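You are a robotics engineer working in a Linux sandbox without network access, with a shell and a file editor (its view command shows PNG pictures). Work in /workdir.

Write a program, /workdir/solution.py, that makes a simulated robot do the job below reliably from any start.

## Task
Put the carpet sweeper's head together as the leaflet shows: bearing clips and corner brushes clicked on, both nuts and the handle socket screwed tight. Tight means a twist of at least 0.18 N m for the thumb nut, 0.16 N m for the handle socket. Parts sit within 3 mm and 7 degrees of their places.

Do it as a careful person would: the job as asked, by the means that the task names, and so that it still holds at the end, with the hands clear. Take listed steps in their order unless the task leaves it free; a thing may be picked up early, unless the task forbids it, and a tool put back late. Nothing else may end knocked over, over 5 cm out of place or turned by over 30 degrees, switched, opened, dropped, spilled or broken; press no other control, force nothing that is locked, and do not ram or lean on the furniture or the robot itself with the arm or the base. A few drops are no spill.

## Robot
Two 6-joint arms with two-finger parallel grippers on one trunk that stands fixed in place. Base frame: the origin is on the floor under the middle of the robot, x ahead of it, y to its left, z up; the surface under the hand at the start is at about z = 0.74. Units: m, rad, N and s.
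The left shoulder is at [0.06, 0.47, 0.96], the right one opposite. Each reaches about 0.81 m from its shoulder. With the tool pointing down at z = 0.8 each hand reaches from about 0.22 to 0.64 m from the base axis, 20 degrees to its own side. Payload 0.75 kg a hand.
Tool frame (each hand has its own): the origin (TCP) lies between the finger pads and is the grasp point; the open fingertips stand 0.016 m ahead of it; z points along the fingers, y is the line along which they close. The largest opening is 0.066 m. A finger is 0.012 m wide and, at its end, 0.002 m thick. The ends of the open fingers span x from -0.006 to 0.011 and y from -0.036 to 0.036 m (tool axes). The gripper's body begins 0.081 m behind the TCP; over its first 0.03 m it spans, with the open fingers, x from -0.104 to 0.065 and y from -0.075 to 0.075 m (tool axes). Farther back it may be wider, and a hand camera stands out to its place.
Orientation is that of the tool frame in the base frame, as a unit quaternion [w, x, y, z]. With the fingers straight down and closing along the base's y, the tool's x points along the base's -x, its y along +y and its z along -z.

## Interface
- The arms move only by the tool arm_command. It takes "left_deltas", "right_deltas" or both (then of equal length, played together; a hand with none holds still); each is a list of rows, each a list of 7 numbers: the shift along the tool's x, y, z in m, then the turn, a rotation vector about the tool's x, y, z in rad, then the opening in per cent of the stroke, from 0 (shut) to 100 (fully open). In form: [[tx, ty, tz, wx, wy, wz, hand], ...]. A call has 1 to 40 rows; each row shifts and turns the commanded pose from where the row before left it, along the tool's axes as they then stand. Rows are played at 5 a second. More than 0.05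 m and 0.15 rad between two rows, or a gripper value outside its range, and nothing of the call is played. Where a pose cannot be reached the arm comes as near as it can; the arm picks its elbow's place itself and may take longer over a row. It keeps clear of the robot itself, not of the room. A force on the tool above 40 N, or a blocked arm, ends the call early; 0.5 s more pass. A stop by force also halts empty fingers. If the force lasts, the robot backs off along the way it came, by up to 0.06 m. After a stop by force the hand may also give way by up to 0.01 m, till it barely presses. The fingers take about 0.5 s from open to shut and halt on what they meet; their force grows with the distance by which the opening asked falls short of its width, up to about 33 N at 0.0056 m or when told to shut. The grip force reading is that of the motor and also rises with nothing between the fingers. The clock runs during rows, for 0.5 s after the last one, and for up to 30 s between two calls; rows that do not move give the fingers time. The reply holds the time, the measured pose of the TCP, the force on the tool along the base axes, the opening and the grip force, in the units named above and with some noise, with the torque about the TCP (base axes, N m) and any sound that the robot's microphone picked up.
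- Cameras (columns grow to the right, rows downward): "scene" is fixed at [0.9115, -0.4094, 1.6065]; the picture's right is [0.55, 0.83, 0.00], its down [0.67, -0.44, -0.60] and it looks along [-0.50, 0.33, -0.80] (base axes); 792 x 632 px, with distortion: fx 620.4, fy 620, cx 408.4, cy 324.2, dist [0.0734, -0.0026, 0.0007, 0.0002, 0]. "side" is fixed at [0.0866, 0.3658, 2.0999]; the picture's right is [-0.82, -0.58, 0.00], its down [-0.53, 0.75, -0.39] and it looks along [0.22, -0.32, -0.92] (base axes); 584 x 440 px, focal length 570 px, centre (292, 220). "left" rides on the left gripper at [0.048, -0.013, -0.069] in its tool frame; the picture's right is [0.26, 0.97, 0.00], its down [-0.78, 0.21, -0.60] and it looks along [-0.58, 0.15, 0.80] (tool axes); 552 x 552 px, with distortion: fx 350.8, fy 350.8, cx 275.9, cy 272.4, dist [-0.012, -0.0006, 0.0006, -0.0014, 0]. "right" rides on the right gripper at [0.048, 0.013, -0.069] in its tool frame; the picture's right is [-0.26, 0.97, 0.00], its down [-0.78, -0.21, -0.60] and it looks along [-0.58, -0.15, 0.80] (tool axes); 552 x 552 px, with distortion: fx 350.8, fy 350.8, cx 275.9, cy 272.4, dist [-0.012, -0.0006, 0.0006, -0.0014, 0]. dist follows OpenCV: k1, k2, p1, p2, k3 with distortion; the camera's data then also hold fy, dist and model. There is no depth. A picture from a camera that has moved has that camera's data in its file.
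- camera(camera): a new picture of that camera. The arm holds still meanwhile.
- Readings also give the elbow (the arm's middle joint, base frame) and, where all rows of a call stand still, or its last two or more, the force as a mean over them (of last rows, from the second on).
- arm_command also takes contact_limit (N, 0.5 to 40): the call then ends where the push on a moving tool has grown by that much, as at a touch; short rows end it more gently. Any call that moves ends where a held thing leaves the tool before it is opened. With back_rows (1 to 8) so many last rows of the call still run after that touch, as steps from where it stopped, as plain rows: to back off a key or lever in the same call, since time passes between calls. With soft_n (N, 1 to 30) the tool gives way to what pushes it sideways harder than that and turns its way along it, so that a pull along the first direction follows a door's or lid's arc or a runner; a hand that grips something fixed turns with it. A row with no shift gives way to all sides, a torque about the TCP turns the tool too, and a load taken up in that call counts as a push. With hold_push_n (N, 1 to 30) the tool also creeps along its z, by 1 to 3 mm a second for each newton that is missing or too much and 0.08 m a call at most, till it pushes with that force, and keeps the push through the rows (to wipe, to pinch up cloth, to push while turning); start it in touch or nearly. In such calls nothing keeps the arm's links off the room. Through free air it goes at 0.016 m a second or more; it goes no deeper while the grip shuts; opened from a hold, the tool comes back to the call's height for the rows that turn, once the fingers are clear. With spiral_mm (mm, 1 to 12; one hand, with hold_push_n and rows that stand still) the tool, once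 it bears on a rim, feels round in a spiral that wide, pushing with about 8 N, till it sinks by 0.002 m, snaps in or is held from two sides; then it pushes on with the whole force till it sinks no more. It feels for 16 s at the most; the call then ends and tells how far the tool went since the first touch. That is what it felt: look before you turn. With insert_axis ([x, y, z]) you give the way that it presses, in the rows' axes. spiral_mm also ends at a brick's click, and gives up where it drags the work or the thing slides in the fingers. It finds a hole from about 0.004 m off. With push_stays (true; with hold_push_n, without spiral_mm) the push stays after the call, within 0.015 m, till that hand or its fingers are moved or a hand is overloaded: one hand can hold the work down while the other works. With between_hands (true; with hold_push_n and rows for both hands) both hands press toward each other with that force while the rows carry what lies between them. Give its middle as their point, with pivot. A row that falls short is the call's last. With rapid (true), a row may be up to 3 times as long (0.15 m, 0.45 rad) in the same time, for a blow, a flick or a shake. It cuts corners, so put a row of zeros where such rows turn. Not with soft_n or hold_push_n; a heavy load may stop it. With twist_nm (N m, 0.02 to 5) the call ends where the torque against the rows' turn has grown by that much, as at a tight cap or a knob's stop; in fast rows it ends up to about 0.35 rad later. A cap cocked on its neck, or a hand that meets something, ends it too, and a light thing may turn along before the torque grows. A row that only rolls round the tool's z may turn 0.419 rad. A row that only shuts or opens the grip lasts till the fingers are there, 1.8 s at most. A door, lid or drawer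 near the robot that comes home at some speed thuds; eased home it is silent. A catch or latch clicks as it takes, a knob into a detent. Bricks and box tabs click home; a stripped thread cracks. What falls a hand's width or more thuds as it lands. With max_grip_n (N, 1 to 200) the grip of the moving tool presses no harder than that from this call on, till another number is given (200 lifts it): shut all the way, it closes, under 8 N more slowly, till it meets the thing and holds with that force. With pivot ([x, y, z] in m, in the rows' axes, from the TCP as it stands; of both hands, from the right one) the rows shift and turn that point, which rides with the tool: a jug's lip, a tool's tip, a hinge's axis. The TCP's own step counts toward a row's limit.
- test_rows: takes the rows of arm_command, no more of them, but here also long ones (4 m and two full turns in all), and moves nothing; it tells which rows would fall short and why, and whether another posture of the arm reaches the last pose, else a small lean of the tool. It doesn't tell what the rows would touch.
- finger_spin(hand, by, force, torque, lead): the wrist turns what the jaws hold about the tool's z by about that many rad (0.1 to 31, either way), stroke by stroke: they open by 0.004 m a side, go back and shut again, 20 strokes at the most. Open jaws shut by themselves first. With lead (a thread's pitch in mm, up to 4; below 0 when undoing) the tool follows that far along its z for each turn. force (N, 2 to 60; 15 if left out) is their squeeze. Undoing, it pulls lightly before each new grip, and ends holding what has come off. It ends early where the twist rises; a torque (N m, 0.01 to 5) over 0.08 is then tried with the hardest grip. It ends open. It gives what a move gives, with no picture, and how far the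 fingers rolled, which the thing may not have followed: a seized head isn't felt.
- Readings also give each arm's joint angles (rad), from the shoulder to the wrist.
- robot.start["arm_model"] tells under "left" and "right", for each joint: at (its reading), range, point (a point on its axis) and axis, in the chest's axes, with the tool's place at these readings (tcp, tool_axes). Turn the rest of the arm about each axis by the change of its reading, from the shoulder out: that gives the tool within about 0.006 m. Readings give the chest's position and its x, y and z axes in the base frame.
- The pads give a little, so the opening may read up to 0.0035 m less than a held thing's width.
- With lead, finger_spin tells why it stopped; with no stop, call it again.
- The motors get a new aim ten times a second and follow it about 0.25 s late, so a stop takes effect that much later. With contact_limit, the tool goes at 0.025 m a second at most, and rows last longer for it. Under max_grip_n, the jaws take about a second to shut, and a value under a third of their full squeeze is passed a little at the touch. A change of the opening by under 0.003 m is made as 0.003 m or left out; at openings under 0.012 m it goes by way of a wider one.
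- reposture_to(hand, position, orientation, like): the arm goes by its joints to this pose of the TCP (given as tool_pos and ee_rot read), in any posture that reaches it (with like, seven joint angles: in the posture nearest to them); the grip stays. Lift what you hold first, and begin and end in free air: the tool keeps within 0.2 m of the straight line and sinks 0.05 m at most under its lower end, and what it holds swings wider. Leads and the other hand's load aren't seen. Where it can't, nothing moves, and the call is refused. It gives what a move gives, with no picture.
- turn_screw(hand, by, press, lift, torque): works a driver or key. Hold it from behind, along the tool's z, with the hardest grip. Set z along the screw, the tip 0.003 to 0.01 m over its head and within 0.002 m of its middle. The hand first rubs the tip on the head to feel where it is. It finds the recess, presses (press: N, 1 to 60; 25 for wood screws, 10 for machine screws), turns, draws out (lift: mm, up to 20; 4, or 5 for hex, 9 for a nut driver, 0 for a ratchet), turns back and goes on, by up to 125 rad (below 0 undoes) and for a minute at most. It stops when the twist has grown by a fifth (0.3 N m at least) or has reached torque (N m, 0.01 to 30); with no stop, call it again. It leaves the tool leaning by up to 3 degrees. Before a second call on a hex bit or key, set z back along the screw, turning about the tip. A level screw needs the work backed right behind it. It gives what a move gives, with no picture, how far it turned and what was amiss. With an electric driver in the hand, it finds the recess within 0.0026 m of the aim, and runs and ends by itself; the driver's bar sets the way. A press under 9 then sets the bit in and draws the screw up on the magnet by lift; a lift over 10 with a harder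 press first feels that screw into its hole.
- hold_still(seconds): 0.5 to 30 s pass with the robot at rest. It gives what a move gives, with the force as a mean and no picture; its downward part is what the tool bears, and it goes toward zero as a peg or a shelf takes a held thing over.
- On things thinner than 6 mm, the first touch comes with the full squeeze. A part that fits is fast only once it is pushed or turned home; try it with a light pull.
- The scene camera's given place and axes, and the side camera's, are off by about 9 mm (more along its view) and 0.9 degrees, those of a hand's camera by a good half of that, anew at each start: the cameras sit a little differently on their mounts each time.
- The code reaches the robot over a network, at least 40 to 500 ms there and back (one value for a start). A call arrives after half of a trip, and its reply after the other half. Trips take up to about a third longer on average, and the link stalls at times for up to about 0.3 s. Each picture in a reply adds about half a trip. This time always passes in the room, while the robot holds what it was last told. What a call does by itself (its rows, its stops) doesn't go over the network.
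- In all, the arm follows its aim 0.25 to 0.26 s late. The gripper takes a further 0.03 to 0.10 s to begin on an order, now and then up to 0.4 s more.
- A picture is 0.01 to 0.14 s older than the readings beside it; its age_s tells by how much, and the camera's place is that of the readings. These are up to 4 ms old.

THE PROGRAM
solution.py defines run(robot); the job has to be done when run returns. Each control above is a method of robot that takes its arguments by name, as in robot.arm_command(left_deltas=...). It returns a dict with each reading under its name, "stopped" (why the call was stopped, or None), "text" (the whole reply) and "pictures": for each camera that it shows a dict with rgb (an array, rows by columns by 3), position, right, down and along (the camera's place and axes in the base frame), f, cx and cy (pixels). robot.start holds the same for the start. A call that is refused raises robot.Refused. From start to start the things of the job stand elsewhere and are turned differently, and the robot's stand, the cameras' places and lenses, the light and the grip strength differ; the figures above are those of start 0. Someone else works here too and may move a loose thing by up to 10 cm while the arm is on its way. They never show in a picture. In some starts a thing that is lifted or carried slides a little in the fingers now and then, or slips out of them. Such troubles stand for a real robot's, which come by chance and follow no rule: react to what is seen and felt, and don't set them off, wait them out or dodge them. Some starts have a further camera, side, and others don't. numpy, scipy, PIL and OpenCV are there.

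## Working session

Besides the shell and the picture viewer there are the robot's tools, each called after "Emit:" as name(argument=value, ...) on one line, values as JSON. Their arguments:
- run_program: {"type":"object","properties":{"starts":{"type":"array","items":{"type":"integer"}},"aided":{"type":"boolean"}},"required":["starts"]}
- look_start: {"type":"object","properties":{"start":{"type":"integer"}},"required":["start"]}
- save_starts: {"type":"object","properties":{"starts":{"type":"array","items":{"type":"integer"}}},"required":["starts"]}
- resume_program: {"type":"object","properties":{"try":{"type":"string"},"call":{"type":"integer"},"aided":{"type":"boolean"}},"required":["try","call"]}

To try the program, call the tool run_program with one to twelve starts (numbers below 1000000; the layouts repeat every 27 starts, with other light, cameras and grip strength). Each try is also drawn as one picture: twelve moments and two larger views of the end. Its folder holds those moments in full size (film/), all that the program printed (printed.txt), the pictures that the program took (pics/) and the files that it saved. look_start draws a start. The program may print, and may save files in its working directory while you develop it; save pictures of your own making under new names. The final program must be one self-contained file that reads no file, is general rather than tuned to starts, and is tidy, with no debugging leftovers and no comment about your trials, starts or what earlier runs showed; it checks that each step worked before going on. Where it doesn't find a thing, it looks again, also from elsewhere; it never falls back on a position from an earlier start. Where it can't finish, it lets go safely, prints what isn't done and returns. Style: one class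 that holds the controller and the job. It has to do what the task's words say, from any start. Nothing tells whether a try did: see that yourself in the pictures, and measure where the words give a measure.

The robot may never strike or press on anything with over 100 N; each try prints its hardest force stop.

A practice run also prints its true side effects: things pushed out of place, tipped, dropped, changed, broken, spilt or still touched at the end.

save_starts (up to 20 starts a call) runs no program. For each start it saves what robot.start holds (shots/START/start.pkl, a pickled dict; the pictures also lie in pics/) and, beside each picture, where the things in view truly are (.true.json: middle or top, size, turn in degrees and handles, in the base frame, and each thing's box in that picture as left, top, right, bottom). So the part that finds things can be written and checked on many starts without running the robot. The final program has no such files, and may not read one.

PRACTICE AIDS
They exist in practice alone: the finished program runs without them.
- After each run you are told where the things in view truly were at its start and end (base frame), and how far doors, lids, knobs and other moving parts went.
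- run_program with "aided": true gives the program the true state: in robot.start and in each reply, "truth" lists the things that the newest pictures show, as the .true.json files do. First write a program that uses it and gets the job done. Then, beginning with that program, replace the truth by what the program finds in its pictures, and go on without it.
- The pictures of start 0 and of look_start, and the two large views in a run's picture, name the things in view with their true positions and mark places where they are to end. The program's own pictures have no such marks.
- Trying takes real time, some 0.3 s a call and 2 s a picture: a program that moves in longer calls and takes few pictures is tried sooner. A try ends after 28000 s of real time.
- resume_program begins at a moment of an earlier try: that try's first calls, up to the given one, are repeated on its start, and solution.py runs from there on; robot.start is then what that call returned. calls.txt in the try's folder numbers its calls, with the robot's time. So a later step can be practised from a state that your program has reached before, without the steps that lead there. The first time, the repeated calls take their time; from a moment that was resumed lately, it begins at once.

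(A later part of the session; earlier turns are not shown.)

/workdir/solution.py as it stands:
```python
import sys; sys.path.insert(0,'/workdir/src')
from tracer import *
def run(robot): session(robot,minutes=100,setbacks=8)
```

```bash
cd /workdir; wc -l src/*.py; cat tools/go.sh; ls
```

```text
    89 src/belief.py
   129 src/detect.py
    71 src/dev.py
     9 src/devlog.py
   136 src/kin.py
   162 src/models.py
   227 src/motion.py
   130 src/plan.py
    74 src/seek.py
   133 src/shapes.py
   228 src/sight.py
   109 src/tracer.py
   178 src/vision.py
   481 src/work.py
  2156 total
#!/bin/bash
# go.sh "args to session"
cat > /workdir/solution.py <<F
import sys; sys.path.insert(0,'/workdir/src')
from tracer import *
def run(robot): session(robot,$1)
F
old
pics
runs
shots
solution.py
src
start0
tools
v
```

```bash
cd /workdir; cat src/work.py
```

```text
from seek import *

PITCH = 0.001
TIGHT = 0.28  # N m as read: the twist that is asked, the friction of the wrist and a margin


class Job(Seek):
    def __init__(self, robot):
        super().__init__(robot)
        self.home = self.missed_at = self.held = None

    def prepare(self):
        """Finds out how the cameras and the arms truly stand, where the board lies and where the parts are."""
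        for hand in HANDS:
            self.anchor(hand)
        for hand in [hand for hand in HANDS if not self.orient(hand)]:
            side = SHOULDER[hand][1]
            self.travel(hand, self.viewpoint(hand, self.rng.normal(size=3) * [0.03, 0.03, 0], 0.3, unit([0.5, -side, -1]))[2])
            if not self.orient(hand):
                raise Trouble(f'the {hand} camera does not find the board')
        self.seek()
        self.home = pose([0.002, 0, 0]) @ self.base.T

    def aim_at(self, hand, target, tolerance, tries=3):
        """Moves and looks till the tool stands at a target that is known the better, the more is seen."""
        for _ in range(tries):
            self.shift(hand, target(), 0.012)
            self.see(hand)
            if math.dist(self.arm[hand].T[:2, 3], target()[:2, 3]) < tolerance and abs((self.arm[hand].T - target())[2, 3]) < 0.001:
                break

    def lose(self, part, why):
        self.belief.attach(part, None)
        part.known, part.done, part.threaded, self.missed_at = False, False, None, part.T[:3, 3]
        raise Trouble(f'the {part.kind} {why}')

    def pick(self, part, move):
        hand, planned, self.focus = move.hand, part.T, part
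        obstacles = [body for body in self.fixed() if body is not part]
        self.opening[hand] = self.gape(hand, part.T @ move.grip, move.width, obstacles)
        self.travel(hand, self.angles(hand, self.above(hand, part.T @ move.grip, 0.035)))
        self.see(hand)
        if (part.support or 1) < 0.35:
            self.lose(part, 'is not where it was')
        if part.T[:3, 2] @ planned[:3, 2] < 0:
            raise Trouble(f'the {part.kind} lies the other way round')
        self.aim_at(hand, lambda: raised(part.T @ move.grip, 0.012), 0.002, 1)
        self.aim_at(hand, lambda: part.T @ move.grip, 0.001, 2)
        if not -0.005 < self.grip(hand, 0, max_grip_n=200) - move.width < 0.003:
            self.lose(part, 'was missed')
        self.held = move.width
        self.belief.attach(part, self.arm[hand])
        self.centre(part, move.grip)
        self.rise(hand, 0.025, 0.008)
        part.clicks = 0

    def centre(self, part, grip):
        """The part lies squarely between the fingers, as in this grip, but may have slid along them."""
        held = part.local @ grip
        held = pose(held[:3, 3] * [1, 0, 1], rot(np.cross(held[:3, 1], [0, 1, 0])) @ held[:3, :3])
        part.local = held @ inv(grip)
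        doubt = spread([0.0015, 0.0002, 0.0015], [0.008, 0.05, 0.012])
        self.belief.reset(part, carried(part.local) @ doubt @ carried(part.local).T)

    def release(self, part, move, parent=None):
        hand = move.hand
        obstacles = [body for body in self.fixed() if body is not part]
        self.belief.attach(part, parent)
        self.belief.loosen(part, spread([0.001, 0.001, 0.0005], 0.015, part.T))
        self.grip(hand, self.gape(hand, self.arm[hand].T, move.width, obstacles, 0.005) or move.width + 0.004)
        self.rise(hand, 0.03, 0.006)
        self.see(hand)

    def put(self, part, move):
        hand = move.hand

        def target(height):
            return raised(move.goal, height) @ inv(part.local)

        self.travel(hand, self.angles(hand, self.above(hand, target(0.025))))
        self.see(hand)
        self.aim_at(hand, lambda: target(0.005), 0.003, 1)
        self.shift(hand, target(-0.0005), 0.003, learn=0)
        self.release(part, move)

    def over(self, part, seat, height):
        """The pose of the tool at which the part that it holds stands so high over a seat of the frame."""
        return raised(self.frame.T @ seat, height) @ inv(part.local)

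    def offsets(self, part, seat):
        """How far each corner of a part stands from its place on a seat, along the frame's axes."""
        return apply(inv(self.frame.T) @ part.T - seat, part.shape.corners)

    def height(self, part, seat):
        return self.offsets(part, seat)[:, 2].max()

    def feel(self, hand, part, seat, start, radius):
        """Lets the part down a little from a height while it circles about its line, so that it finds its way in."""
        share = np.linspace(0, 1, 30)
        spiral = radius * np.minimum(share / 0.4, (1 - share) / 0.1).clip(0, 1) * np.exp(8j * np.pi * share)
        path = [pose([p.real, p.imag, 0]) @ self.over(part, seat, start - 0.0025 * s) for p, s in zip(spiral, share)]
        self.go({hand: [self.angles(hand, T) for T in path]}, learn=0, push=5 * share)

    def lower(self, hand, part, seat, end):
        """Lets the part down to a height over its seat, bit by bit; False if it stays caught on the way."""
        radii = [0.003, 0.002]
        while (height := self.offsets(part, seat)[:, 2].mean()) > end + 0.001:
            goal = max(height - 0.006, end - 0.001)
            self.shift(hand, self.over(part, seat, goal), 0.004, learn=0, push=2)
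            if self.offsets(part, seat)[:, 2].mean() > (height + goal) / 2:
                self.see(hand)
                if self.height(part, seat) < end + 0.002:
                    break
                if not radii:
                    return False
                self.feel(hand, part, seat, self.height(part, seat), radii.pop())
        return True

    def press(self, hand, T, force):
        """Pushes straight down at T with a force that grows and fades again; gives the force that was felt."""
        q = self.angles(hand, T)
        free = self.drive({hand: [q] * 7}, learn=0, push=force * np.minimum(np.arange(1, 8) / 5, 1))
        felt = self.reply[hand + '_force'][2] if free else np.inf
        self.drive({hand: [q] * 3}, learn=0, push=[0.6 * force * free, 0.3 * force * free, 2])
        return felt

    def click(self, poses, parts):
        """Presses harder and harder with each hand in turn, till each of the parts has clicked."""
        felt = dict.fromkeys(poses, 0)
        for force, hand in itertools.product((16, 24, 31, 37, 43, 49), poses):
            if sum(part.clicks for part in parts) < len(parts) and felt[hand] < 34:
                felt[hand] = self.press(hand, poses[hand], force)
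        return sum(part.clicks for part in parts) >= len(parts)

    def approach(self, part, move):
        """Carries the part to just over its seat."""
        self.travel(move.hand, self.angles(move.hand, self.above(move.hand, self.over(part, move.seat, KINDS[part.kind].entry + 0.012))))
        self.see(move.hand)

    def confirm(self, part, seat, tolerance=0.0025):
        heights = self.offsets(part, seat)[:, 2]
        if abs(heights.mean()) > tolerance or np.abs(heights).max() > tolerance + 0.0015:
            raise Trouble(f'the {part.kind} does not sit right')
        part.done = True

    def insert(self, part, move):
        hand, kind, seat = move.hand, KINDS[part.kind], move.seat
        self.approach(part, move)
        for attempt in range(4):
            self.aim_at(hand, lambda: self.over(part, seat, kind.entry + 0.003), 0.0008, 2)
            self.belief.loosen(self.frame, spread([3e-4, 3e-4, 5e-5], [3e-4, 3e-4, 0.002]))
            if part.kind in ('comb', 'yoke'):
                self.feel(hand, part, seat, kind.entry + 0.0005, 0.0014 + 0.0005 * attempt)
                self.see(hand)
                if self.height(part, seat) > kind.entry - 0.0012:
                    continue
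            if self.lower(hand, part, seat, 0.002 if part.kind in ('clip', 'brush') else 0):
                break
        else:
            raise Trouble(f'the {part.kind} does not go in')
        if part.kind == 'clip' and not self.click({hand: self.over(part, seat, 0)}, [part]):
            raise Trouble('the clip does not click')
        self.see(hand)
        self.release(part, move, self.frame)
        self.confirm(part, seat)

    def poke(self, hand, part):
        """The best pose of the tool, from the part's middle, in which the shut fingers stand on its top; None if there is none."""
        turns = [(rz(yaw) @ ry(np.pi + lean), [0.0086, 0, 0.016] if lean < 0.1 else [-0.0014, 0, 0.015])
                 for yaw in np.radians(range(0, 360, 15)) for lean in np.radians(range(-45, 46, 15))]
        poses = np.array([pose(part.shape.high * UP, R) @ pose(np.negative(tip)) for R, tip in turns])
        costs = self.strain(hand, pose(part.T[:3, 3]) @ poses, self.base.T)
        obstacles = [body for body in self.around(hand) if body is not part]
        for i in np.argsort(costs):
            if costs[i] < np.inf and self.clearance(hand, pose(part.T[:3, 3]) @ poses[i], 0, obstacles, 0.008) >= 0.008:
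                return poses[i]

    def touch(self, hand, part):
        """Sets the shut fingers down on top of a part, and gives the tool's pose there."""
        poke = self.poke(hand, part)
        if poke is None:
            raise Trouble(f'the {hand} hand does not get at the {part.kind}')
        self.focus, self.opening[hand] = part, 0
        self.travel(hand, self.angles(hand, self.above(hand, pose(part.T[:3, 3]) @ poke, 0.03)))
        self.see(hand)
        if (part.support or 1) < 0.3:
            self.lose(part, 'is off its seat')
        self.aim_at(hand, lambda: pose(part.T[:3, 3] + 0.005 * UP) @ poke, 0.0012, 2)
        self.shift(hand, pose(part.T[:3, 3]) @ poke, 0.003, learn=0, push=3)
        return pose(part.T[:3, 3]) @ poke

    def fasten(self):
        """Clicks the corner brushes on. While one hand presses, the other keeps the frame from tipping."""
        for seat in KINDS['brush'].seats:
            self.install('brush', seat)
        brushes, tops = sorted((part for part in self.parts if part.kind == 'brush'), key=lambda part: part.T[1, 3]), {}
        for hand, part in zip(HANDS, brushes):
            for other in sorted(self.loose(), key=lambda other: part.apart(other, 0.2))[:2]:
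                if self.poke(hand, part) is None:
                    self.relay(other, self.base.T, [part.T])
        for hand, part in zip(HANDS, brushes):
            tops[hand] = self.touch(hand, part)
            self.tied = True
        fast = self.click(tops, brushes)
        for hand in HANDS:
            self.rise(hand, 0.03, 0.008)
            self.see(hand)
        self.tied = False
        if not fast:
            raise Trouble('the brushes do not click')

    def thread(self, part, move):
        """Sets a nut or the socket on its stud, with the wrist wound back, and gives it a first turn."""
        hand, kind = move.hand, KINDS[part.kind]
        seat = move.seat @ pose(R=rz(self.angles(hand, self.over(part, move.seat, 0))[5] - WOUND))
        move = move._replace(seat=seat)
        self.approach(part, move)
        for attempt in range(4):
            self.aim_at(hand, lambda: self.over(part, seat, kind.entry + 0.003), 0.0008, 2)
            self.feel(hand, part, seat, kind.entry + 0.0005, 0.001 + 0.0006 * attempt)
            self.see(hand)
            if self.height(part, seat) < kind.entry - 0.0015:
                break
        else:
            raise Trouble(f'the {part.kind} does not find its stud')
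        self.belief.attach(part, self.frame)
        part.local, part.threaded, self.focus = pose(part.local[:3, 3], seat[:3, :3]), move, None
        self.belief.reset(part, spread(3e-4, 0.002))
        self.stroke(part, False)

    def wrench(self, hand, part):
        """Turns what the fingers hold on by small steps, and gives the highest twist that it has borne."""
        axis, twist = pose(part.T[:3, 3]), 0
        for T in [axis @ pose(R=rz(-turn)) @ inv(axis) @ self.arm[hand].T for turn in np.arange(0.06, 0.8, 0.06)]:
            self.goal[hand] = self.angles(hand, T)
            if not self.send({hand: [self.goal[hand] + lag(hand, self.goal[hand], 0)]}):
                break
            twist = max(twist, -self.measured(hand)[:3, 2] @ self.reply[hand + '_moment'])
            if twist > 1.25 * TIGHT:
                break
        return twist

    def stroke(self, part, firm):
        """Turns a part down its thread and winds the wrist back; False if it resisted.

        A light stroke is long and quick. A firm one takes the part in the middle of the pads and ends when it is tight.
        """
        hand, grip, width = part.threaded[:3]
        if self.opening[hand]:
            if (part.support or 1) < 0.3:
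                raise Trouble(f'the {part.kind} is not seen on its stud')
            self.aim_at(hand, lambda: part.T @ grip @ pose(firm * np.array([-0.0025, 0, 0.001])), 0.0012, 2)
        if self.grip(hand, 0, max_grip_n=200 if firm else 15) < width - 0.004:
            raise Trouble(f'the {part.kind} was missed')
        self.anchor(hand)
        if firm:
            free = self.wrench(hand, part) < TIGHT
        else:
            self.drive({hand: [self.goal[hand]]}, learn=0, push=3)
            free = self.roll(hand, -WOUND, twist_nm=0.12)
        part.local = raised(part.local, -PITCH * (self.arm[hand].q[5] - WOUND) / (2 * np.pi))
        self.belief.loosen(part, spread([0, 0, 3e-4], 0))
        self.grip(hand, width + 0.014)
        self.shift(hand, pose((part.T @ grip)[:3, 3] + 0.012 * UP, self.arm[hand].T[:3, :3]), learn=0)
        self.roll(hand, WOUND)
        self.see(hand)
        return free

    def screw(self, part):
        """Screws a part that is on its thread down and tight."""
        hand, grip, width, _, seat = part.threaded
        if math.dist(self.arm[hand].T[:3, 3], (part.T @ grip)[:3, 3]) > 0.02:
            self.opening[hand] = width + 0.014
            self.travel(hand, self.angles(hand, self.above(hand, part.T @ grip, 0.03)))
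            self.see(hand)
            if (part.support or 1) < 0.3:
                self.lose(part, 'is off its stud')
        free = True
        for _ in range(26):
            firm, free = not free, self.stroke(part, not free)
            if firm and not free:
                self.rise(hand, 0.03, 0.006)
                return self.confirm(part, seat, 0.0045)
        raise Trouble(f'the {part.kind} does not get tight')

    def handles(self, hand, goal):
        """The best pose and opening in which the hand can hold a cradle, both now and with the base at goal."""
        if hand == 'right':
            holds = [(T[:3, 3] * [1, 1, 0] + [0, 0, 0.012], 0, 0.031) for T in KINDS['wheel'].cradles]
        else:
            holds = [(T[:3, 3] * [1, 1, 0] + [0, side * 0.063, 0.004], np.pi / 2, 0.024) for T in KINDS['comb'].cradles for side in BOTH]
        options = [(pose(point, rz(yaw + flip) @ ry(np.pi)) @ pose([-0.0036, 0, -0.016]), width) for point, yaw, width in holds for flip in (0, np.pi)]
        poses = np.array([T for T, _ in options])
        costs = self.strain(hand, poses, self.base.T) + self.strain(hand, poses, goal) + np.abs(np.abs(poses[:, 1, 3]) - 0.26)
        for i in np.argsort(costs):
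            opening = costs[i] < np.inf and self.gape(hand, *options[i], self.fixed(), 0.005)
            if opening:
                return options[i][0], opening
        raise Trouble(f'the {hand} hand finds no hold on the board')

    def drag(self, goal):
        """Slides the board with both hands, till the base stands at goal as seen from it."""
        if math.dist(inv(self.base.T)[:2, 3], inv(goal)[:2, 3]) < 0.02:
            return
        holds = {hand: self.handles(hand, goal) for hand in HANDS}
        for hand, (T, opening) in holds.items():
            self.opening[hand] = opening
            self.travel(hand, self.angles(hand, self.above(hand, T, 0.04)))
            self.see(hand)
            self.aim_at(hand, lambda: raised(T, 0.02), 0.002, 1)
            self.aim_at(hand, lambda: T, 0.0015, 1)
            self.grip(hand, 0, max_grip_n=200)
            self.tied = True
        first, table = {hand: self.measured(hand) for hand in HANDS}, inv(self.base.T) @ self.room.T
        start, end = inv(self.base.T), inv(goal)
        done = np.eye(4)
        for _ in range(3):
            rest = end @ inv(done @ start)
            far = math.dist((done @ start)[:3, 3], end[:3, 3])
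            if far < 0.003:
                break
            ends = {hand: rest @ fk(hand, self.goal[hand]) for hand in HANDS}
            paths = {hand: [ik(hand, between(fk(hand, self.goal[hand]), ends[hand], share)) for share in eased(int(far / 0.008) + 4)] for hand in HANDS}
            if not self.drive(paths, learn=0):
                break
            done = planar([first[hand][:3, 3] for hand in HANDS], [self.measured(hand)[:3, 3] for hand in HANDS])
        done = planar([first[hand][:3, 3] for hand in HANDS], [self.measured(hand)[:3, 3] for hand in HANDS])
        self.base.local = inv(done @ start)
        self.belief.loosen(self.base, 2 * self.shove())
        for hand in HANDS:
            self.anchor(hand)
        for part in self.loose():
            if on_mat(part.T[:3, 3]) < 0:
                part.local = level(self.base.T @ table) @ inv(self.room.T) @ part.T
        self.room.local = level(self.base.T @ table)
        for hand, (T, opening) in holds.items():
            self.grip(hand, opening)
        for hand in HANDS:
            self.rise(hand, 0.05, 0.008)
            self.see(hand)
        self.room.local, self.tied = level(self.base.T @ table), False
        if math.dist(inv(self.base.T)[:2, 3], end[:2, 3]) > 0.015:
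            raise Trouble('the board does not get there')

    def workplace(self):
        """The pose of the base, as seen from the board, at which the right arm reaches all seats from above."""
        board = inv(self.home)
        y = max(board[1, 3] - 0.175, -0.2)
        x = SHOULDER['right'][0] - 0.08 + math.sqrt(0.565 ** 2 - (y - SHOULDER['right'][1]) ** 2)
        return inv(pose([x, y, 0], rz(min(0, 4 * (x - 0.472)))) @ inv(level(board)) @ board)

    def tidy(self):
        """Moves the parts onto the mat that the board would shove, leave behind or carry out of reach."""
        later = self.workplace()
        for part in sorted(self.loose(), key=lambda part: -part.shape.radius):
            corners = apply(part.T, part.shape.corners)
            off = on_mat(corners).min() < -min(0.3 * part.shape.radius, 0.02) or corners[:, 2].min() < -0.002
            if off or self.cramped(part.T[:3, 3], later):
                self.relay(part, later)

    def loose(self):
        """The parts that lie about and could as well lie elsewhere on the mat."""
        return [part for part in self.standing_parts() if KINDS[part.kind].stands and not part.done and not part.threaded]

    def relay(self, part, later, shunned=()):
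        """Puts a part down at a better place on the mat; False if there is no way."""
        move = self.plan(part, KINDS[part.kind].seats[0], later, shunned)
        return bool(move) and self.carry(part, move)

    def carry(self, part, move):
        self.pick(part, move)
        self.put(part, move)
        return True

    def suppose(self, other, T, part, seat):
        """The plan for a part if another one lay at T."""
        lies, other.local = other.local, T
        move, other.local = self.plan(part, seat), lies
        return move

    def clear_way(self, part, seat):
        """Moves aside what keeps a part from its seat; or else slides the board back and moves the part from there."""
        for other in sorted((other for other in self.loose() if other is not part), key=lambda other: part.apart(other, 0.1)):
            move = self.suppose(other, pose([2, 0, 0]), part, seat)
            aside = move and self.plan(other, KINDS[other.kind].seats[0], self.base.T, (part.T, move.goal))
            if aside and self.suppose(other, aside.goal, part, seat):
                return self.carry(other, aside)
        self.drag(self.home)
        if not self.relay(part, self.workplace()):
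            raise Trouble(f'no way to bring the {part.kind} to its seat')

    def install(self, name, seat):
        """Brings a part of this name to a seat, by way of the mat if it has to be taken anew, and fits it."""
        for _ in range(8):
            self.drag(self.workplace())
            parts = sorted((part for part in self.parts if part.kind == name), key=lambda part: math.dist(part.T[:3, 3], seat[:3, 3]))
            if parts[0].done and math.dist(parts[0].T[:3, 3], seat[:3, 3]) < 0.01:
                return
            part = next(part for part in parts if not part.done)
            if part.threaded:
                return self.screw(part)
            move = self.plan(part, seat)
            if not move:
                self.clear_way(part, seat)
                continue
            self.pick(part, move)
            if move.seat is None:
                self.put(part, move)
            elif name in ('nut', 'socket'):
                self.thread(part, move)
            else:
                return self.insert(part, move)
        raise Trouble(f'the {name} does not get to its seat')

    def put_away(self, hand, part):
        """Sets down what the hand holds, wherever there is room."""
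        places, fees = self.free_places(part)
        places = (places[:, None] @ KINDS[part.kind].turns).reshape(-1, 4, 4)
        tools = places @ inv(part.local)
        costs = self.strain(hand, tools, self.base.T) + np.repeat(fees, len(KINDS[part.kind].turns))
        for i in np.argsort(costs)[:200]:
            if costs[i] < np.inf and self.gape(hand, tools[i], self.held, self.fixed()):
                return self.put(part, Move(hand, inv(part.local), self.held, places[i], None))
        raise Trouble(f'no place to put the {part.kind} down')

    def withdraw(self):
        """Takes the hands clear of the work, and empties them."""
        self.tied = False
        for hand in HANDS:
            self.anchor(hand)
            part, width = self.load(hand), self.reply[hand + '_width']
            if part and width < self.held - 0.005:
                with contextlib.suppress(Trouble):
                    self.lose(part, 'has slipped out')
            if not self.load(hand) and self.opening[hand] == 0:
                self.grip(hand, min(OPEN, width + 0.008))
            if self.clearance(hand, self.arm[hand].T, self.width(hand), self.fixed(), 0.015, self.load(hand)) < 0.015:
                self.rise(hand, 0.03, 0.006)
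        for hand in HANDS:
            if self.load(hand):
                self.see(hand)
                self.put_away(hand, self.load(hand))

    def persist(self, action, *details):
        """Does a step. After a setback it takes the hands clear, finds what has gone astray and tries anew."""
        for attempt in range(8):
            try:
                if attempt:
                    self.withdraw()
                    if self.home is not None:
                        self.seek(self.missed_at)
                action(*details)
                return True
            except (Trouble, ValueError, self.robot.Refused) as trouble:
                print(f'Setback: {trouble}.')
        return False

    def steps(self):
        yield self.prepare,
        yield self.tidy,
        yield lambda: self.drag(self.workplace()),
        for name, kind in KINDS.items():
            for seat in kind.seats:
                yield self.install, name, seat
            if name == 'brush':
                yield self.fasten,

    def finish(self):
        """Empties the hands, slides the board back to where it lay and takes the hands clear."""
        self.parts = [part for part in self.parts if part.known]
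        self.persist(self.withdraw)
        if self.home is not None and not self.persist(self.drag, self.home):
            print('Not done: the board is not back in its place.')
        for hand in HANDS:
            self.persist(self.park, hand)

    def run(self):
        whole = all(self.persist(*step) for step in self.steps())
        left = [part.kind for part in self.parts if not part.done or part.kind in ('clip', 'brush') and not part.clicks]
        print('The sweeper is put together.' if whole else f'Not done: {", ".join(left)}.')
        self.finish()
```

```bash
cd /workdir; cat src/seek.py src/sight.py src/belief.py
```

```text
from plan import *


class Seek(Plan):
    def look_at(self, point, distance, along=-UP):
        """A view of the point by the hand that gets there best; None if neither gets one that shows where it is."""
        options = [self.viewpoint(hand, point, distance, unit(along)) for hand in HANDS if not self.load(hand)]
        for cost, hand, q in sorted(options, key=lambda option: option[0]):
            if cost < np.inf:
                self.opening[hand] = OPEN
                with contextlib.suppress(Trouble):
                    self.travel(hand, q)
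                    if (view := self.see(hand)).placed:
                        return view

    def lost(self):
        return [part for part in self.parts if not part.known]

    def examine(self, kind, T):
        """Looks closely, from up to three sides, at where a part of this kind seems to be, and adopts what lies there."""
        radius, point, searches, pool = SHAPES[kind].radius, T[:3, 3], [], []
        kinds = sorted({part.kind for part in self.lost() if part.kind == kind or max(radius, part.shape.radius) < 0.035})
        side = np.array([0.8, 0.6 * np.sign(-point[1] - 0.05), 0])
        for enough in (1.3, 1.1, 0.85):
            view = self.look_at(point, 0.13 + 1.2 * radius, 0.45 * side - UP)
            side = rz(2.2) @ side
            if view is None or not kinds:
                continue
            searches.append(Search(view, self.bodies()))
            pool += [(kind, T)] * (kind in kinds) + [(name, found[1]) for name in kinds for found in searches[-1].find(
                name, lambda P: np.linalg.norm((P - point)[..., :2], axis=-1) < radius + 0.025, 2, 3)]
            graded = []
            for name, pose_found in pool:
                fits = [search.grade(name, pose_found) for search in searches]
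                graded.append((np.mean([fit[0] for fit in fits]), name, fits[-1][1]))
            chosen = self.choose(graded, self.lost())
            if not chosen and len(searches) > 1 or max((entry[0] for entry in graded), default=0) < 0.45:
                return
            for part, (grade, body) in list(chosen.items())[:1]:
                if grade > enough:
                    return self.adopt(part, body.T, view)

    def seek(self, near=None):
        """Looks over the table for the lost parts, from near a point on; then closer and from other sides."""
        for distance, anywhere, along in ((0.3, near is not None, [0.15, 0, -1]), (0.25, True, [0.3, 0.4, -1]), (0.2, True, [0, -0.4, -1])):
            spots = np.mgrid[-0.27:0.3:0.03, -0.63:0.64:0.03, :1].reshape(3, -1).T
            spots = spots[self.within(spots, anywhere)]
            centre = np.array([-0.1, -0.25, 0]) if near is None else near * [1, 1, 0]
            while len(spots) and self.lost():
                first = spots[(np.linalg.norm(spots - centre, axis=1) - 3 * np.minimum(on_mat(spots) + 0.05, 0)).argmin()]
                middle = spots[np.linalg.norm(spots - first, axis=1) < distance / 2].mean(0)
                view = self.look_at(middle, distance, along)
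                seen = (np.linalg.norm(spots - middle, axis=1) < 0.06) | np.all(spots == first, axis=1)
                if view:
                    rays, uv = spots + 0.01 * UP - view.T[:3, 3], view.project(spots)
                    hidden = view.cast([body for body in self.bodies() if body.parent in self.arm.values()], rays, -0.006)[0] < 1
                    seen |= ~hidden & np.all(np.abs(uv - view.c) < 0.43 * view.size, axis=1) & (np.linalg.norm(rays, axis=1) < 1.5 * distance)
                    self.take_stock(view, anywhere)
                spots = spots[~seen]
        if self.lost():
            raise Trouble(f'the {self.lost()[0].kind} is not to be found')

    def take_stock(self, view, anywhere):
        """Adopts the lost parts that the view shows in their cradles, and examines the others that it may show."""
        pool, loose = [], []
        self.stock(view, pool, self.lost(), anywhere)
        for part, (grade, body) in self.choose(pool, self.lost()).items():
            if any(T is body.local for T in KINDS[part.kind].cradles):
                self.adopt(part, body.T, view, 0.0007)
            else:
                loose.append(body)
        for body in loose:
            if not any(body.overlaps(part) for part in self.parts if part.known):
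                self.examine(body.kind, body.T)
from scipy.spatial.transform import Rotation
from belief import *
from vision import *
from models import *
from detect import *

HANDS = ('right', 'left')
LENS = {hand: pose([0.0478, s * 0.0128, -0.0692], rot(rotvec(np.array(
    [[-s * 0.2557, 0.9667, 0], [-0.776, -s * 0.205, -0.5966], [-0.5766, -s * 0.1535, 0.8025]]).T)))
    for hand, s in zip(HANDS, (1, -1))}


class Sight:
    def __init__(self, robot):
        self.robot, self.reply, self.belief = robot, robot.start, Belief()
        self.focus = None
        self.rng = np.random.default_rng(0)
        reset = self.belief.reset
        self.board = Body('board', np.eye(4), shape=SHAPES['board'])
        place = pose([-0.56, 0.025, -0.748])
        vague = spread([0.07, 0.07, 0.006], [0.003, 0.003, 0.05])
        self.base = reset(Body('base', place), carried(place) @ vague @ carried(place).T)
        self.room = Body('room', np.eye(4), shape=SHAPES['room'])
        self.platform = Body('platform', np.eye(4), self.base, SHAPES['platform'])
        self.frame = reset(Body('frame', np.eye(4), shape=SHAPES['frame']), spread([7e-4, 7e-4, 2e-4], [0.001, 0.001, 0.005]))
        self.arm, self.lens, self.palm, self.fingers = {}, {}, {}, {}
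        self.parts = [reset(Part(name), spread(0.1, 1)) for name, kind in KINDS.items() for _ in kind.seats]
        for hand in HANDS:
            arm = self.arm[hand] = reset(Arm(hand, self.base, ik(hand, self.measured(hand))), Arm.DOUBT)
            self.lens[hand] = reset(Body('lens', LENS[hand], arm), spread([0.0035, 0.0035, 0.006], 0.006))
            self.palm[hand] = Body('palm', np.eye(4), arm, SHAPES['palm'])
            self.fingers[hand] = [Body('finger', np.eye(4), arm, SHAPES[side]) for side in BOTH]
        self.take(robot.start)

    def measured(self, hand):
        return pose(self.reply[hand + '_tool_pos'], quat_matrix(self.reply[hand + '_ee_rot']))

    def listen(self, reply):
        """Counts the clicks that the part in focus makes."""
        if self.focus:
            self.focus.clicks += sum(reply['text'].partition('heard:')[2].count(sound) for sound in ('snap', 'click'))
        return reply

    def take(self, reply):
        """Takes in the readings of a reply."""
        self.reply = self.listen(reply)
        for hand in HANDS:
            self.belief.move(self.arm[hand], ik(hand, self.measured(hand)))
            for finger, side in zip(self.fingers[hand], BOTH):
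                finger.local = pose([0, side * reply[hand + '_width'] / 2, 0])
        return reply

    def bodies(self):
        hands = [body for hand in HANDS for body in (*self.fingers[hand], self.palm[hand])]
        return [self.board, self.frame, *(part for part in self.parts if part.known), *hands, self.room, self.platform]

    def picture(self, hand):
        return View(self.listen(self.robot.camera(camera=hand))['pictures'][hand], self.lens[hand])

    def align(self, view, body, least=0.3, slack=None, loose=None):
        """Corrects the belief by the body's edges, if enough of them are found; gives their share.

        With slack, the body (or else the loose one) may have been moved by about that much, if that fits clearly better.
        """
        J, others = self.belief.jacobian(body, view.lens), [b for b in self.bodies() if b is not body]
        before = J @ self.belief.P @ J.T + spread(1.5e-4, 0.001)
        step, after, support = view.fit(body, others, before)
        if slack is not None and support is not None:
            share = J[:, self.belief.at[loose or body]]
            wider = before + share @ slack @ share.T
            moved = view.fit(body, others, wider)
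            if (moved[2] or 0) > max(support + (0.12 if loose else 0.04), least):
                self.belief.loosen(loose or body, slack)
                before, (step, after, support) = wider, moved
        if support is not None and support > least:
            self.belief.update(J, before, step, after)
        return support

    def find_lens(self, view, hand):
        """Finds how the camera sits on its mount from the outline of the fingers."""
        shifts = np.mgrid[-12:12.1:1.5, -12:12.1:1.5, -18:18.1:3].reshape(3, -1).T / 1000
        grey, score = cv2.GaussianBlur(view.hue[..., 2], (0, 0), 1.5), 0
        for finger in self.fingers[hand]:
            edges = Edges(view, finger.shape, finger.T, self.fingers[hand], most=60)
            out = edges.normal * np.diff((edges.sides() != DARK) * 1.0, axis=0).T
            uv = view.pixels(edges.X - shifts[:, None])
            score += np.clip(sample(grey, uv + 4 * out) - sample(grey, uv - 4 * out), -0.2, 0.4).sum(1)
        J = self.belief.jacobian(view.lens, self.arm[hand])[:3]
        self.belief.measure(J, shifts[score.argmax()], np.diag([0.002, 0.002, 0.003]) ** 2)
        for finger in self.fingers[hand]:
            self.align(view, finger)

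    def guess_board(self, view, hand, doubt):
        """The step, within a doubt, by which the board agrees best with the colours of its mat and of the frame."""
        uv = view.grid(14)
        uv = uv[np.isinf(view.cast(self.fingers[hand], view.rays(uv))[0])]
        like = np.exp(likeness(sample(view.hue, uv)[:, None], np.arange(12)))
        shares = np.full((3, 12), 0.02)
        shares[0, [TABLE, DARK, MAT]], shares[1, MAT], shares[2, [DARK, MAT]] = (0.6, 0.2, 0.003), 0.8, (0.7, 0.1)
        worth = np.log(like @ shares.T / like.sum(1, keepdims=True) + 0.01)
        centre, width, rays, eye = np.zeros(6), 2 * doubt, view.rays(uv), view.T[:3, 3]
        for count in (1500, 600) + (300,) * 8:
            steps = self.rng.multivariate_normal(centre, width, count)
            R = Rotation.from_rotvec(steps[:, 3:]).as_matrix()
            d, e = rays @ R, (eye - steps[:, None, :3]) @ R
            mat, top = (np.abs(e[..., :2] + d[..., :2] * (z - e[..., 2:]) / np.minimum(d[..., 2:], -0.01) - [x, 0])
                        for x, z in ((-0.06, 0), (0, 0.025)))
            area = np.where((top < (0.098, 0.107)).all(2), 2, (mat < (0.18, 0.44)).all(2))
            score = worth[np.arange(len(uv)), area].sum(1) / 6 - ((steps @ np.linalg.inv(doubt)) * steps).sum(1) / 2
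            best = steps[np.argsort(-score)[:40]]
            centre, width = best.mean(0), 1.3 * np.cov(best.T) + 0.1 * width
        return centre

    def find_board(self, view, hand, least=0.45):
        """Searches a view widely for the board and the frame. If they agree better than least, the arm is placed anew by them."""
        J, arm = self.belief.jacobian(self.board, view.lens), self.arm[hand]
        play = J[:, self.belief.at[arm]] @ arm.DOUBT @ J[:, self.belief.at[arm]].T
        doubt, others = J @ self.belief.P @ J.T + play, self.bodies()[2:]

        def fit(T):
            for name, slack in (('rig', play / 2 + spread(0.004, 0.01)), ('rig', spread(0.003, 0.015)), ('frame', spread(0.001, 0.005))):
                step, _, support = view.fit(Body('', T, shape=SHAPES[name]), others, slack)
                T = T @ step_of(step)
            return (support or 0) * (Edges(view, self.frame.shape, T, others).count > 100), T

        steps = [self.guess_board(view, hand, doubt), np.zeros(6), *self.rng.multivariate_normal(np.zeros(6), doubt, 8)]
        support, T = max((fit(step_of(step)) for step in steps), key=lambda found: found[0])
        if support > least:
            self.belief.loosen(arm, arm.DOUBT / 4)
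            self.belief.loosen(self.base, self.shove())
            camera = inv(T) @ view.T
            for _ in range(2):
                self.belief.measure(self.belief.jacobian(view.lens), gap(view.T, camera), spread(0.002, 0.005))
            self.align(view, self.board)
            self.align(view, self.frame)
        return support > least

    def orient(self, hand):
        """Takes a first picture with a hand, and tells whether that shows where the hand stands."""
        view = self.picture(hand)
        self.find_lens(view, hand)
        return self.find_board(view, hand)

    def shove(self):
        """By how much the base may seem to have moved when the board was pushed."""
        return carried(self.base.T) @ spread([0.003, 0.003, 5e-4], [0.001, 0.001, 0.008]) @ carried(self.base.T).T

    def see(self, hand):
        """Takes a picture and corrects the belief by all that it shows."""
        view = self.picture(hand)
        if self.reply[hand + '_width'] > 0.02:
            for finger in self.fingers[hand]:
                self.align(view, finger, 0.45)
        board = self.align(view, self.board, 0.6)
        if (board or 1) <= 0.6:
            board = self.align(view, self.board, 0.4, self.shove(), self.base)
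        frame = self.align(view, self.frame, 0.4)
        agreement = max(board or 0, frame or 0)
        view.placed = frame is not None and agreement < 0.55 and self.find_board(view, hand, max(0.5, agreement + 0.08)) or agreement > 0.4
        for part in sorted((part for part in self.parts if part.known), key=lambda part: -part.shape.radius):
            self.belief.loosen(part, spread(5e-5, 5e-4))
            self.track(view, part)
        return view

    def track(self, view, part):
        """Follows a part in a view. The socket's seams tell which way round it lies."""
        slack = None
        if part.parent in self.arm.values():
            slack = carried(part.local) @ spread([0.003, 2e-4, 0.003], [0.01, 0.12, 0.01]) @ carried(part.local).T
        elif part.threaded:
            slack = spread([3e-4, 3e-4, 0.003], 0.002, part.T)
        elif part is self.focus:
            slack = spread([0.003, 0.003, 0.001], [0.03, 0.03, 0.08], part.T)
        part.support = self.align(view, part, 0.4, slack)
        if (part.support or 0) > 0.4 and not part.parent:
            self.settle(part)
            if part.kind == 'socket':
                turned = part.T @ pose(R=rx(np.pi))
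                part.sense += view.seams(part.T) - view.seams(turned)
                if part.sense < 0:
                    part.local, part.sense = turned, -part.sense
                    self.belief.reset(part, spread(0.001, 0.02))

    def settle(self, part):
        """A part that seems to lie about flat on the mat or on the table does lie flat there."""
        flat = lying_flat(part.kind, part.T, 0.0025)
        if flat is not None:
            rows = np.kron(np.eye(2), flat[:3, :3])[2:5]
            self.belief.measure(rows @ self.belief.jacobian(part), rows @ gap(part.T, flat), np.diag([2e-4, 0.004, 0.004]) ** 2)

    def adopt(self, part, T, view, doubt=0.002):
        """Takes the part to lie at T, where the view shows it."""
        part.parent, part.local, part.known, part.sense = None, T, True, 0.0
        self.belief.reset(part, spread(doubt, min(25, 1 / part.shape.radius) * doubt))
        self.settle(part)
        self.track(view, part)

    def choose(self, pool, lost):
        """Gives each lost part the best of the pool's poses that no other part takes up."""
        chosen = {}
        for grade, kind, T in sorted(pool, key=lambda entry: -entry[0]):
            part = next((part for part in lost if part.kind == kind and part not in chosen), None)
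            body = Body(kind, T, shape=SHAPES[kind])
            taken = [other for _, other in chosen.values()] + [other for other in self.parts if other.known]
            if part and grade > 0.75 and not any(body.overlaps(other) for other in taken):
                chosen[part] = grade, body
        return chosen

    def within(self, P, anywhere):
        """Whether points are over the table where parts are laid out, or anywhere over it."""
        mat = np.abs(P[..., :2] - [-0.06, 0])
        P = apply(inv(self.room.T), P)
        table = (P[..., 0] > -0.29) & (P[..., 0] < np.where(anywhere & (np.abs(P[..., 1]) > 0.27), 0.3, 0.132)) & (P[..., 1] > -0.66) & (P[..., 1] < (0.66 if anywhere else 0.46))
        return table | np.all(mat < [0.19, 0.45], axis=-1)

    def stock(self, view, pool, lost, anywhere):
        """Adds to the pool where the view may show the lost parts, the large ones first."""
        for large in (True, False):
            kinds = {part.kind for part in lost if (part.shape.radius > 0.04 or part.kind == 'wheel') == large}
            if kinds:
                found = [body for _, body in self.choose(pool, lost).values() if body.kind not in kinds and not large]
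                search = Search(view, self.bodies() + found)
                for kind in sorted(kinds):
                    for cradle in (T for T in KINDS[kind].cradles if view.shows(view.project(T[:3, 3]))):
                        grade, T = search.grade(kind, cradle)
                        pool += [(grade + 0.3, kind, cradle)] * int(grade > 0.7 and math.dist(T[:3, 3], cradle[:3, 3]) < 0.005)
                    if anywhere or KINDS[kind].stands:
                        pool += [(grade, kind, T) for grade, T in search.find(kind, lambda P: self.within(P, anywhere))]
from shapes import *


class Arm(Body):
    """A tool frame. It truly lies off its reading by joint offsets, by sag and by a small rest."""

    REST = spread(0.0006, 0.003)
    DOUBT = block_diag(np.diag([0.03] * 6 + [0.003, 0.005, 0.015, 0.015]) ** 2, REST)

    def __init__(self, hand, base, q):
        super().__init__(hand, None, base)
        self.q, self.error = q, np.zeros(16)
        self.correct(0)

    def bent(self, q):
        """The true joint angles at the readings q."""
        return q + self.error[:6] + np.pad(self.error[6:10] * loads(self.kind, q)[1:5], 1)

    def correct(self, change):
        self.error += change
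        self.local = fk(self.kind, self.bent(self.q)) @ step_of(self.error[10:])

    def effect(self):
        J = np.kron(np.eye(2), self.local[:3, :3].T) @ jacobian(self.kind, self.bent(self.q))
        return np.hstack([J, (J * loads(self.kind, self.q))[:, 1:5], np.eye(6)])

    def angles(self, T):
        """The readings at which the tool truly stands at T; NaN if there are none."""
        q = ik(self.kind, inv(self.parent.T) @ T @ inv(step_of(self.error[10:])))
        return 2 * q - self.bent(q - self.error[:6]) - self.error[:6]


class Belief:
    """A Kalman filter over the unknowns of all bodies."""

    def __init__(self):
        self.at, self.P = {}, np.zeros((0, 0))

    def reset(self, body, doubt):
        """Takes the body's pose on its parent as known only so well, whatever was known before."""
        if body not in self.at:
            self.at[body] = slice(len(self.P), len(self.P) + len(doubt))
            self.P = np.pad(self.P, (0, len(doubt)))
        k = self.at[body]
        self.P[k] = self.P[:, k] = 0
        self.P[k, k] = doubt
        return body

    def loosen(self, body, doubt):
        self.P[self.at[body], self.at[body]] += doubt

    def jacobian(self, body, seen_from=None):
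        """How the body's pose, as seen from another body, depends on the unknowns."""
        J = carried(body.local) @ self.jacobian(body.parent) if body.parent else np.zeros((6, len(self.P)))
        if body in self.at:
            J[:, self.at[body]] += body.effect()
        return J - carried(inv(seen_from.T) @ body.T) @ self.jacobian(seen_from) if seen_from else J

    def attach(self, body, parent):
        """From now on the body rides on this parent."""
        J, k = self.jacobian(body, parent), self.at[body]
        self.P[k] = J @ self.P
        self.P[:, k] = self.P @ J.T
        body.local, body.parent = inv(parent.T) @ body.T if parent else body.T, parent

    def move(self, arm, q):
        """The arm stands at new readings; the farther it went, the less of its small rest still holds."""
        kept = math.exp(-np.linalg.norm(q - arm.q) / 0.5)
        k = slice(self.at[arm].stop - 6, self.at[arm].stop)
        self.P[k] *= kept
        self.P[:, k] *= kept
        self.P[k, k] += (1 - kept ** 2) * arm.REST
        arm.q = q
        arm.error[10:] *= kept
        arm.correct(0)

    def update(self, J, before, step, after):
        """A fit has moved the pose with the Jacobian J by step, and its doubt from before to after."""
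        gain = self.P @ J.T @ np.linalg.inv(before)
        change = gain @ step
        self.P -= gain @ (before - after) @ gain.T
        self.P = (self.P + self.P.T) / 2
        for body, k in self.at.items():
            body.correct(change[k])

    def measure(self, J, step, noise):
        """The pose with the Jacobian J was measured to lie a step away."""
        before = J @ self.P @ J.T + noise
        self.update(J, before, step, before * 0)
```

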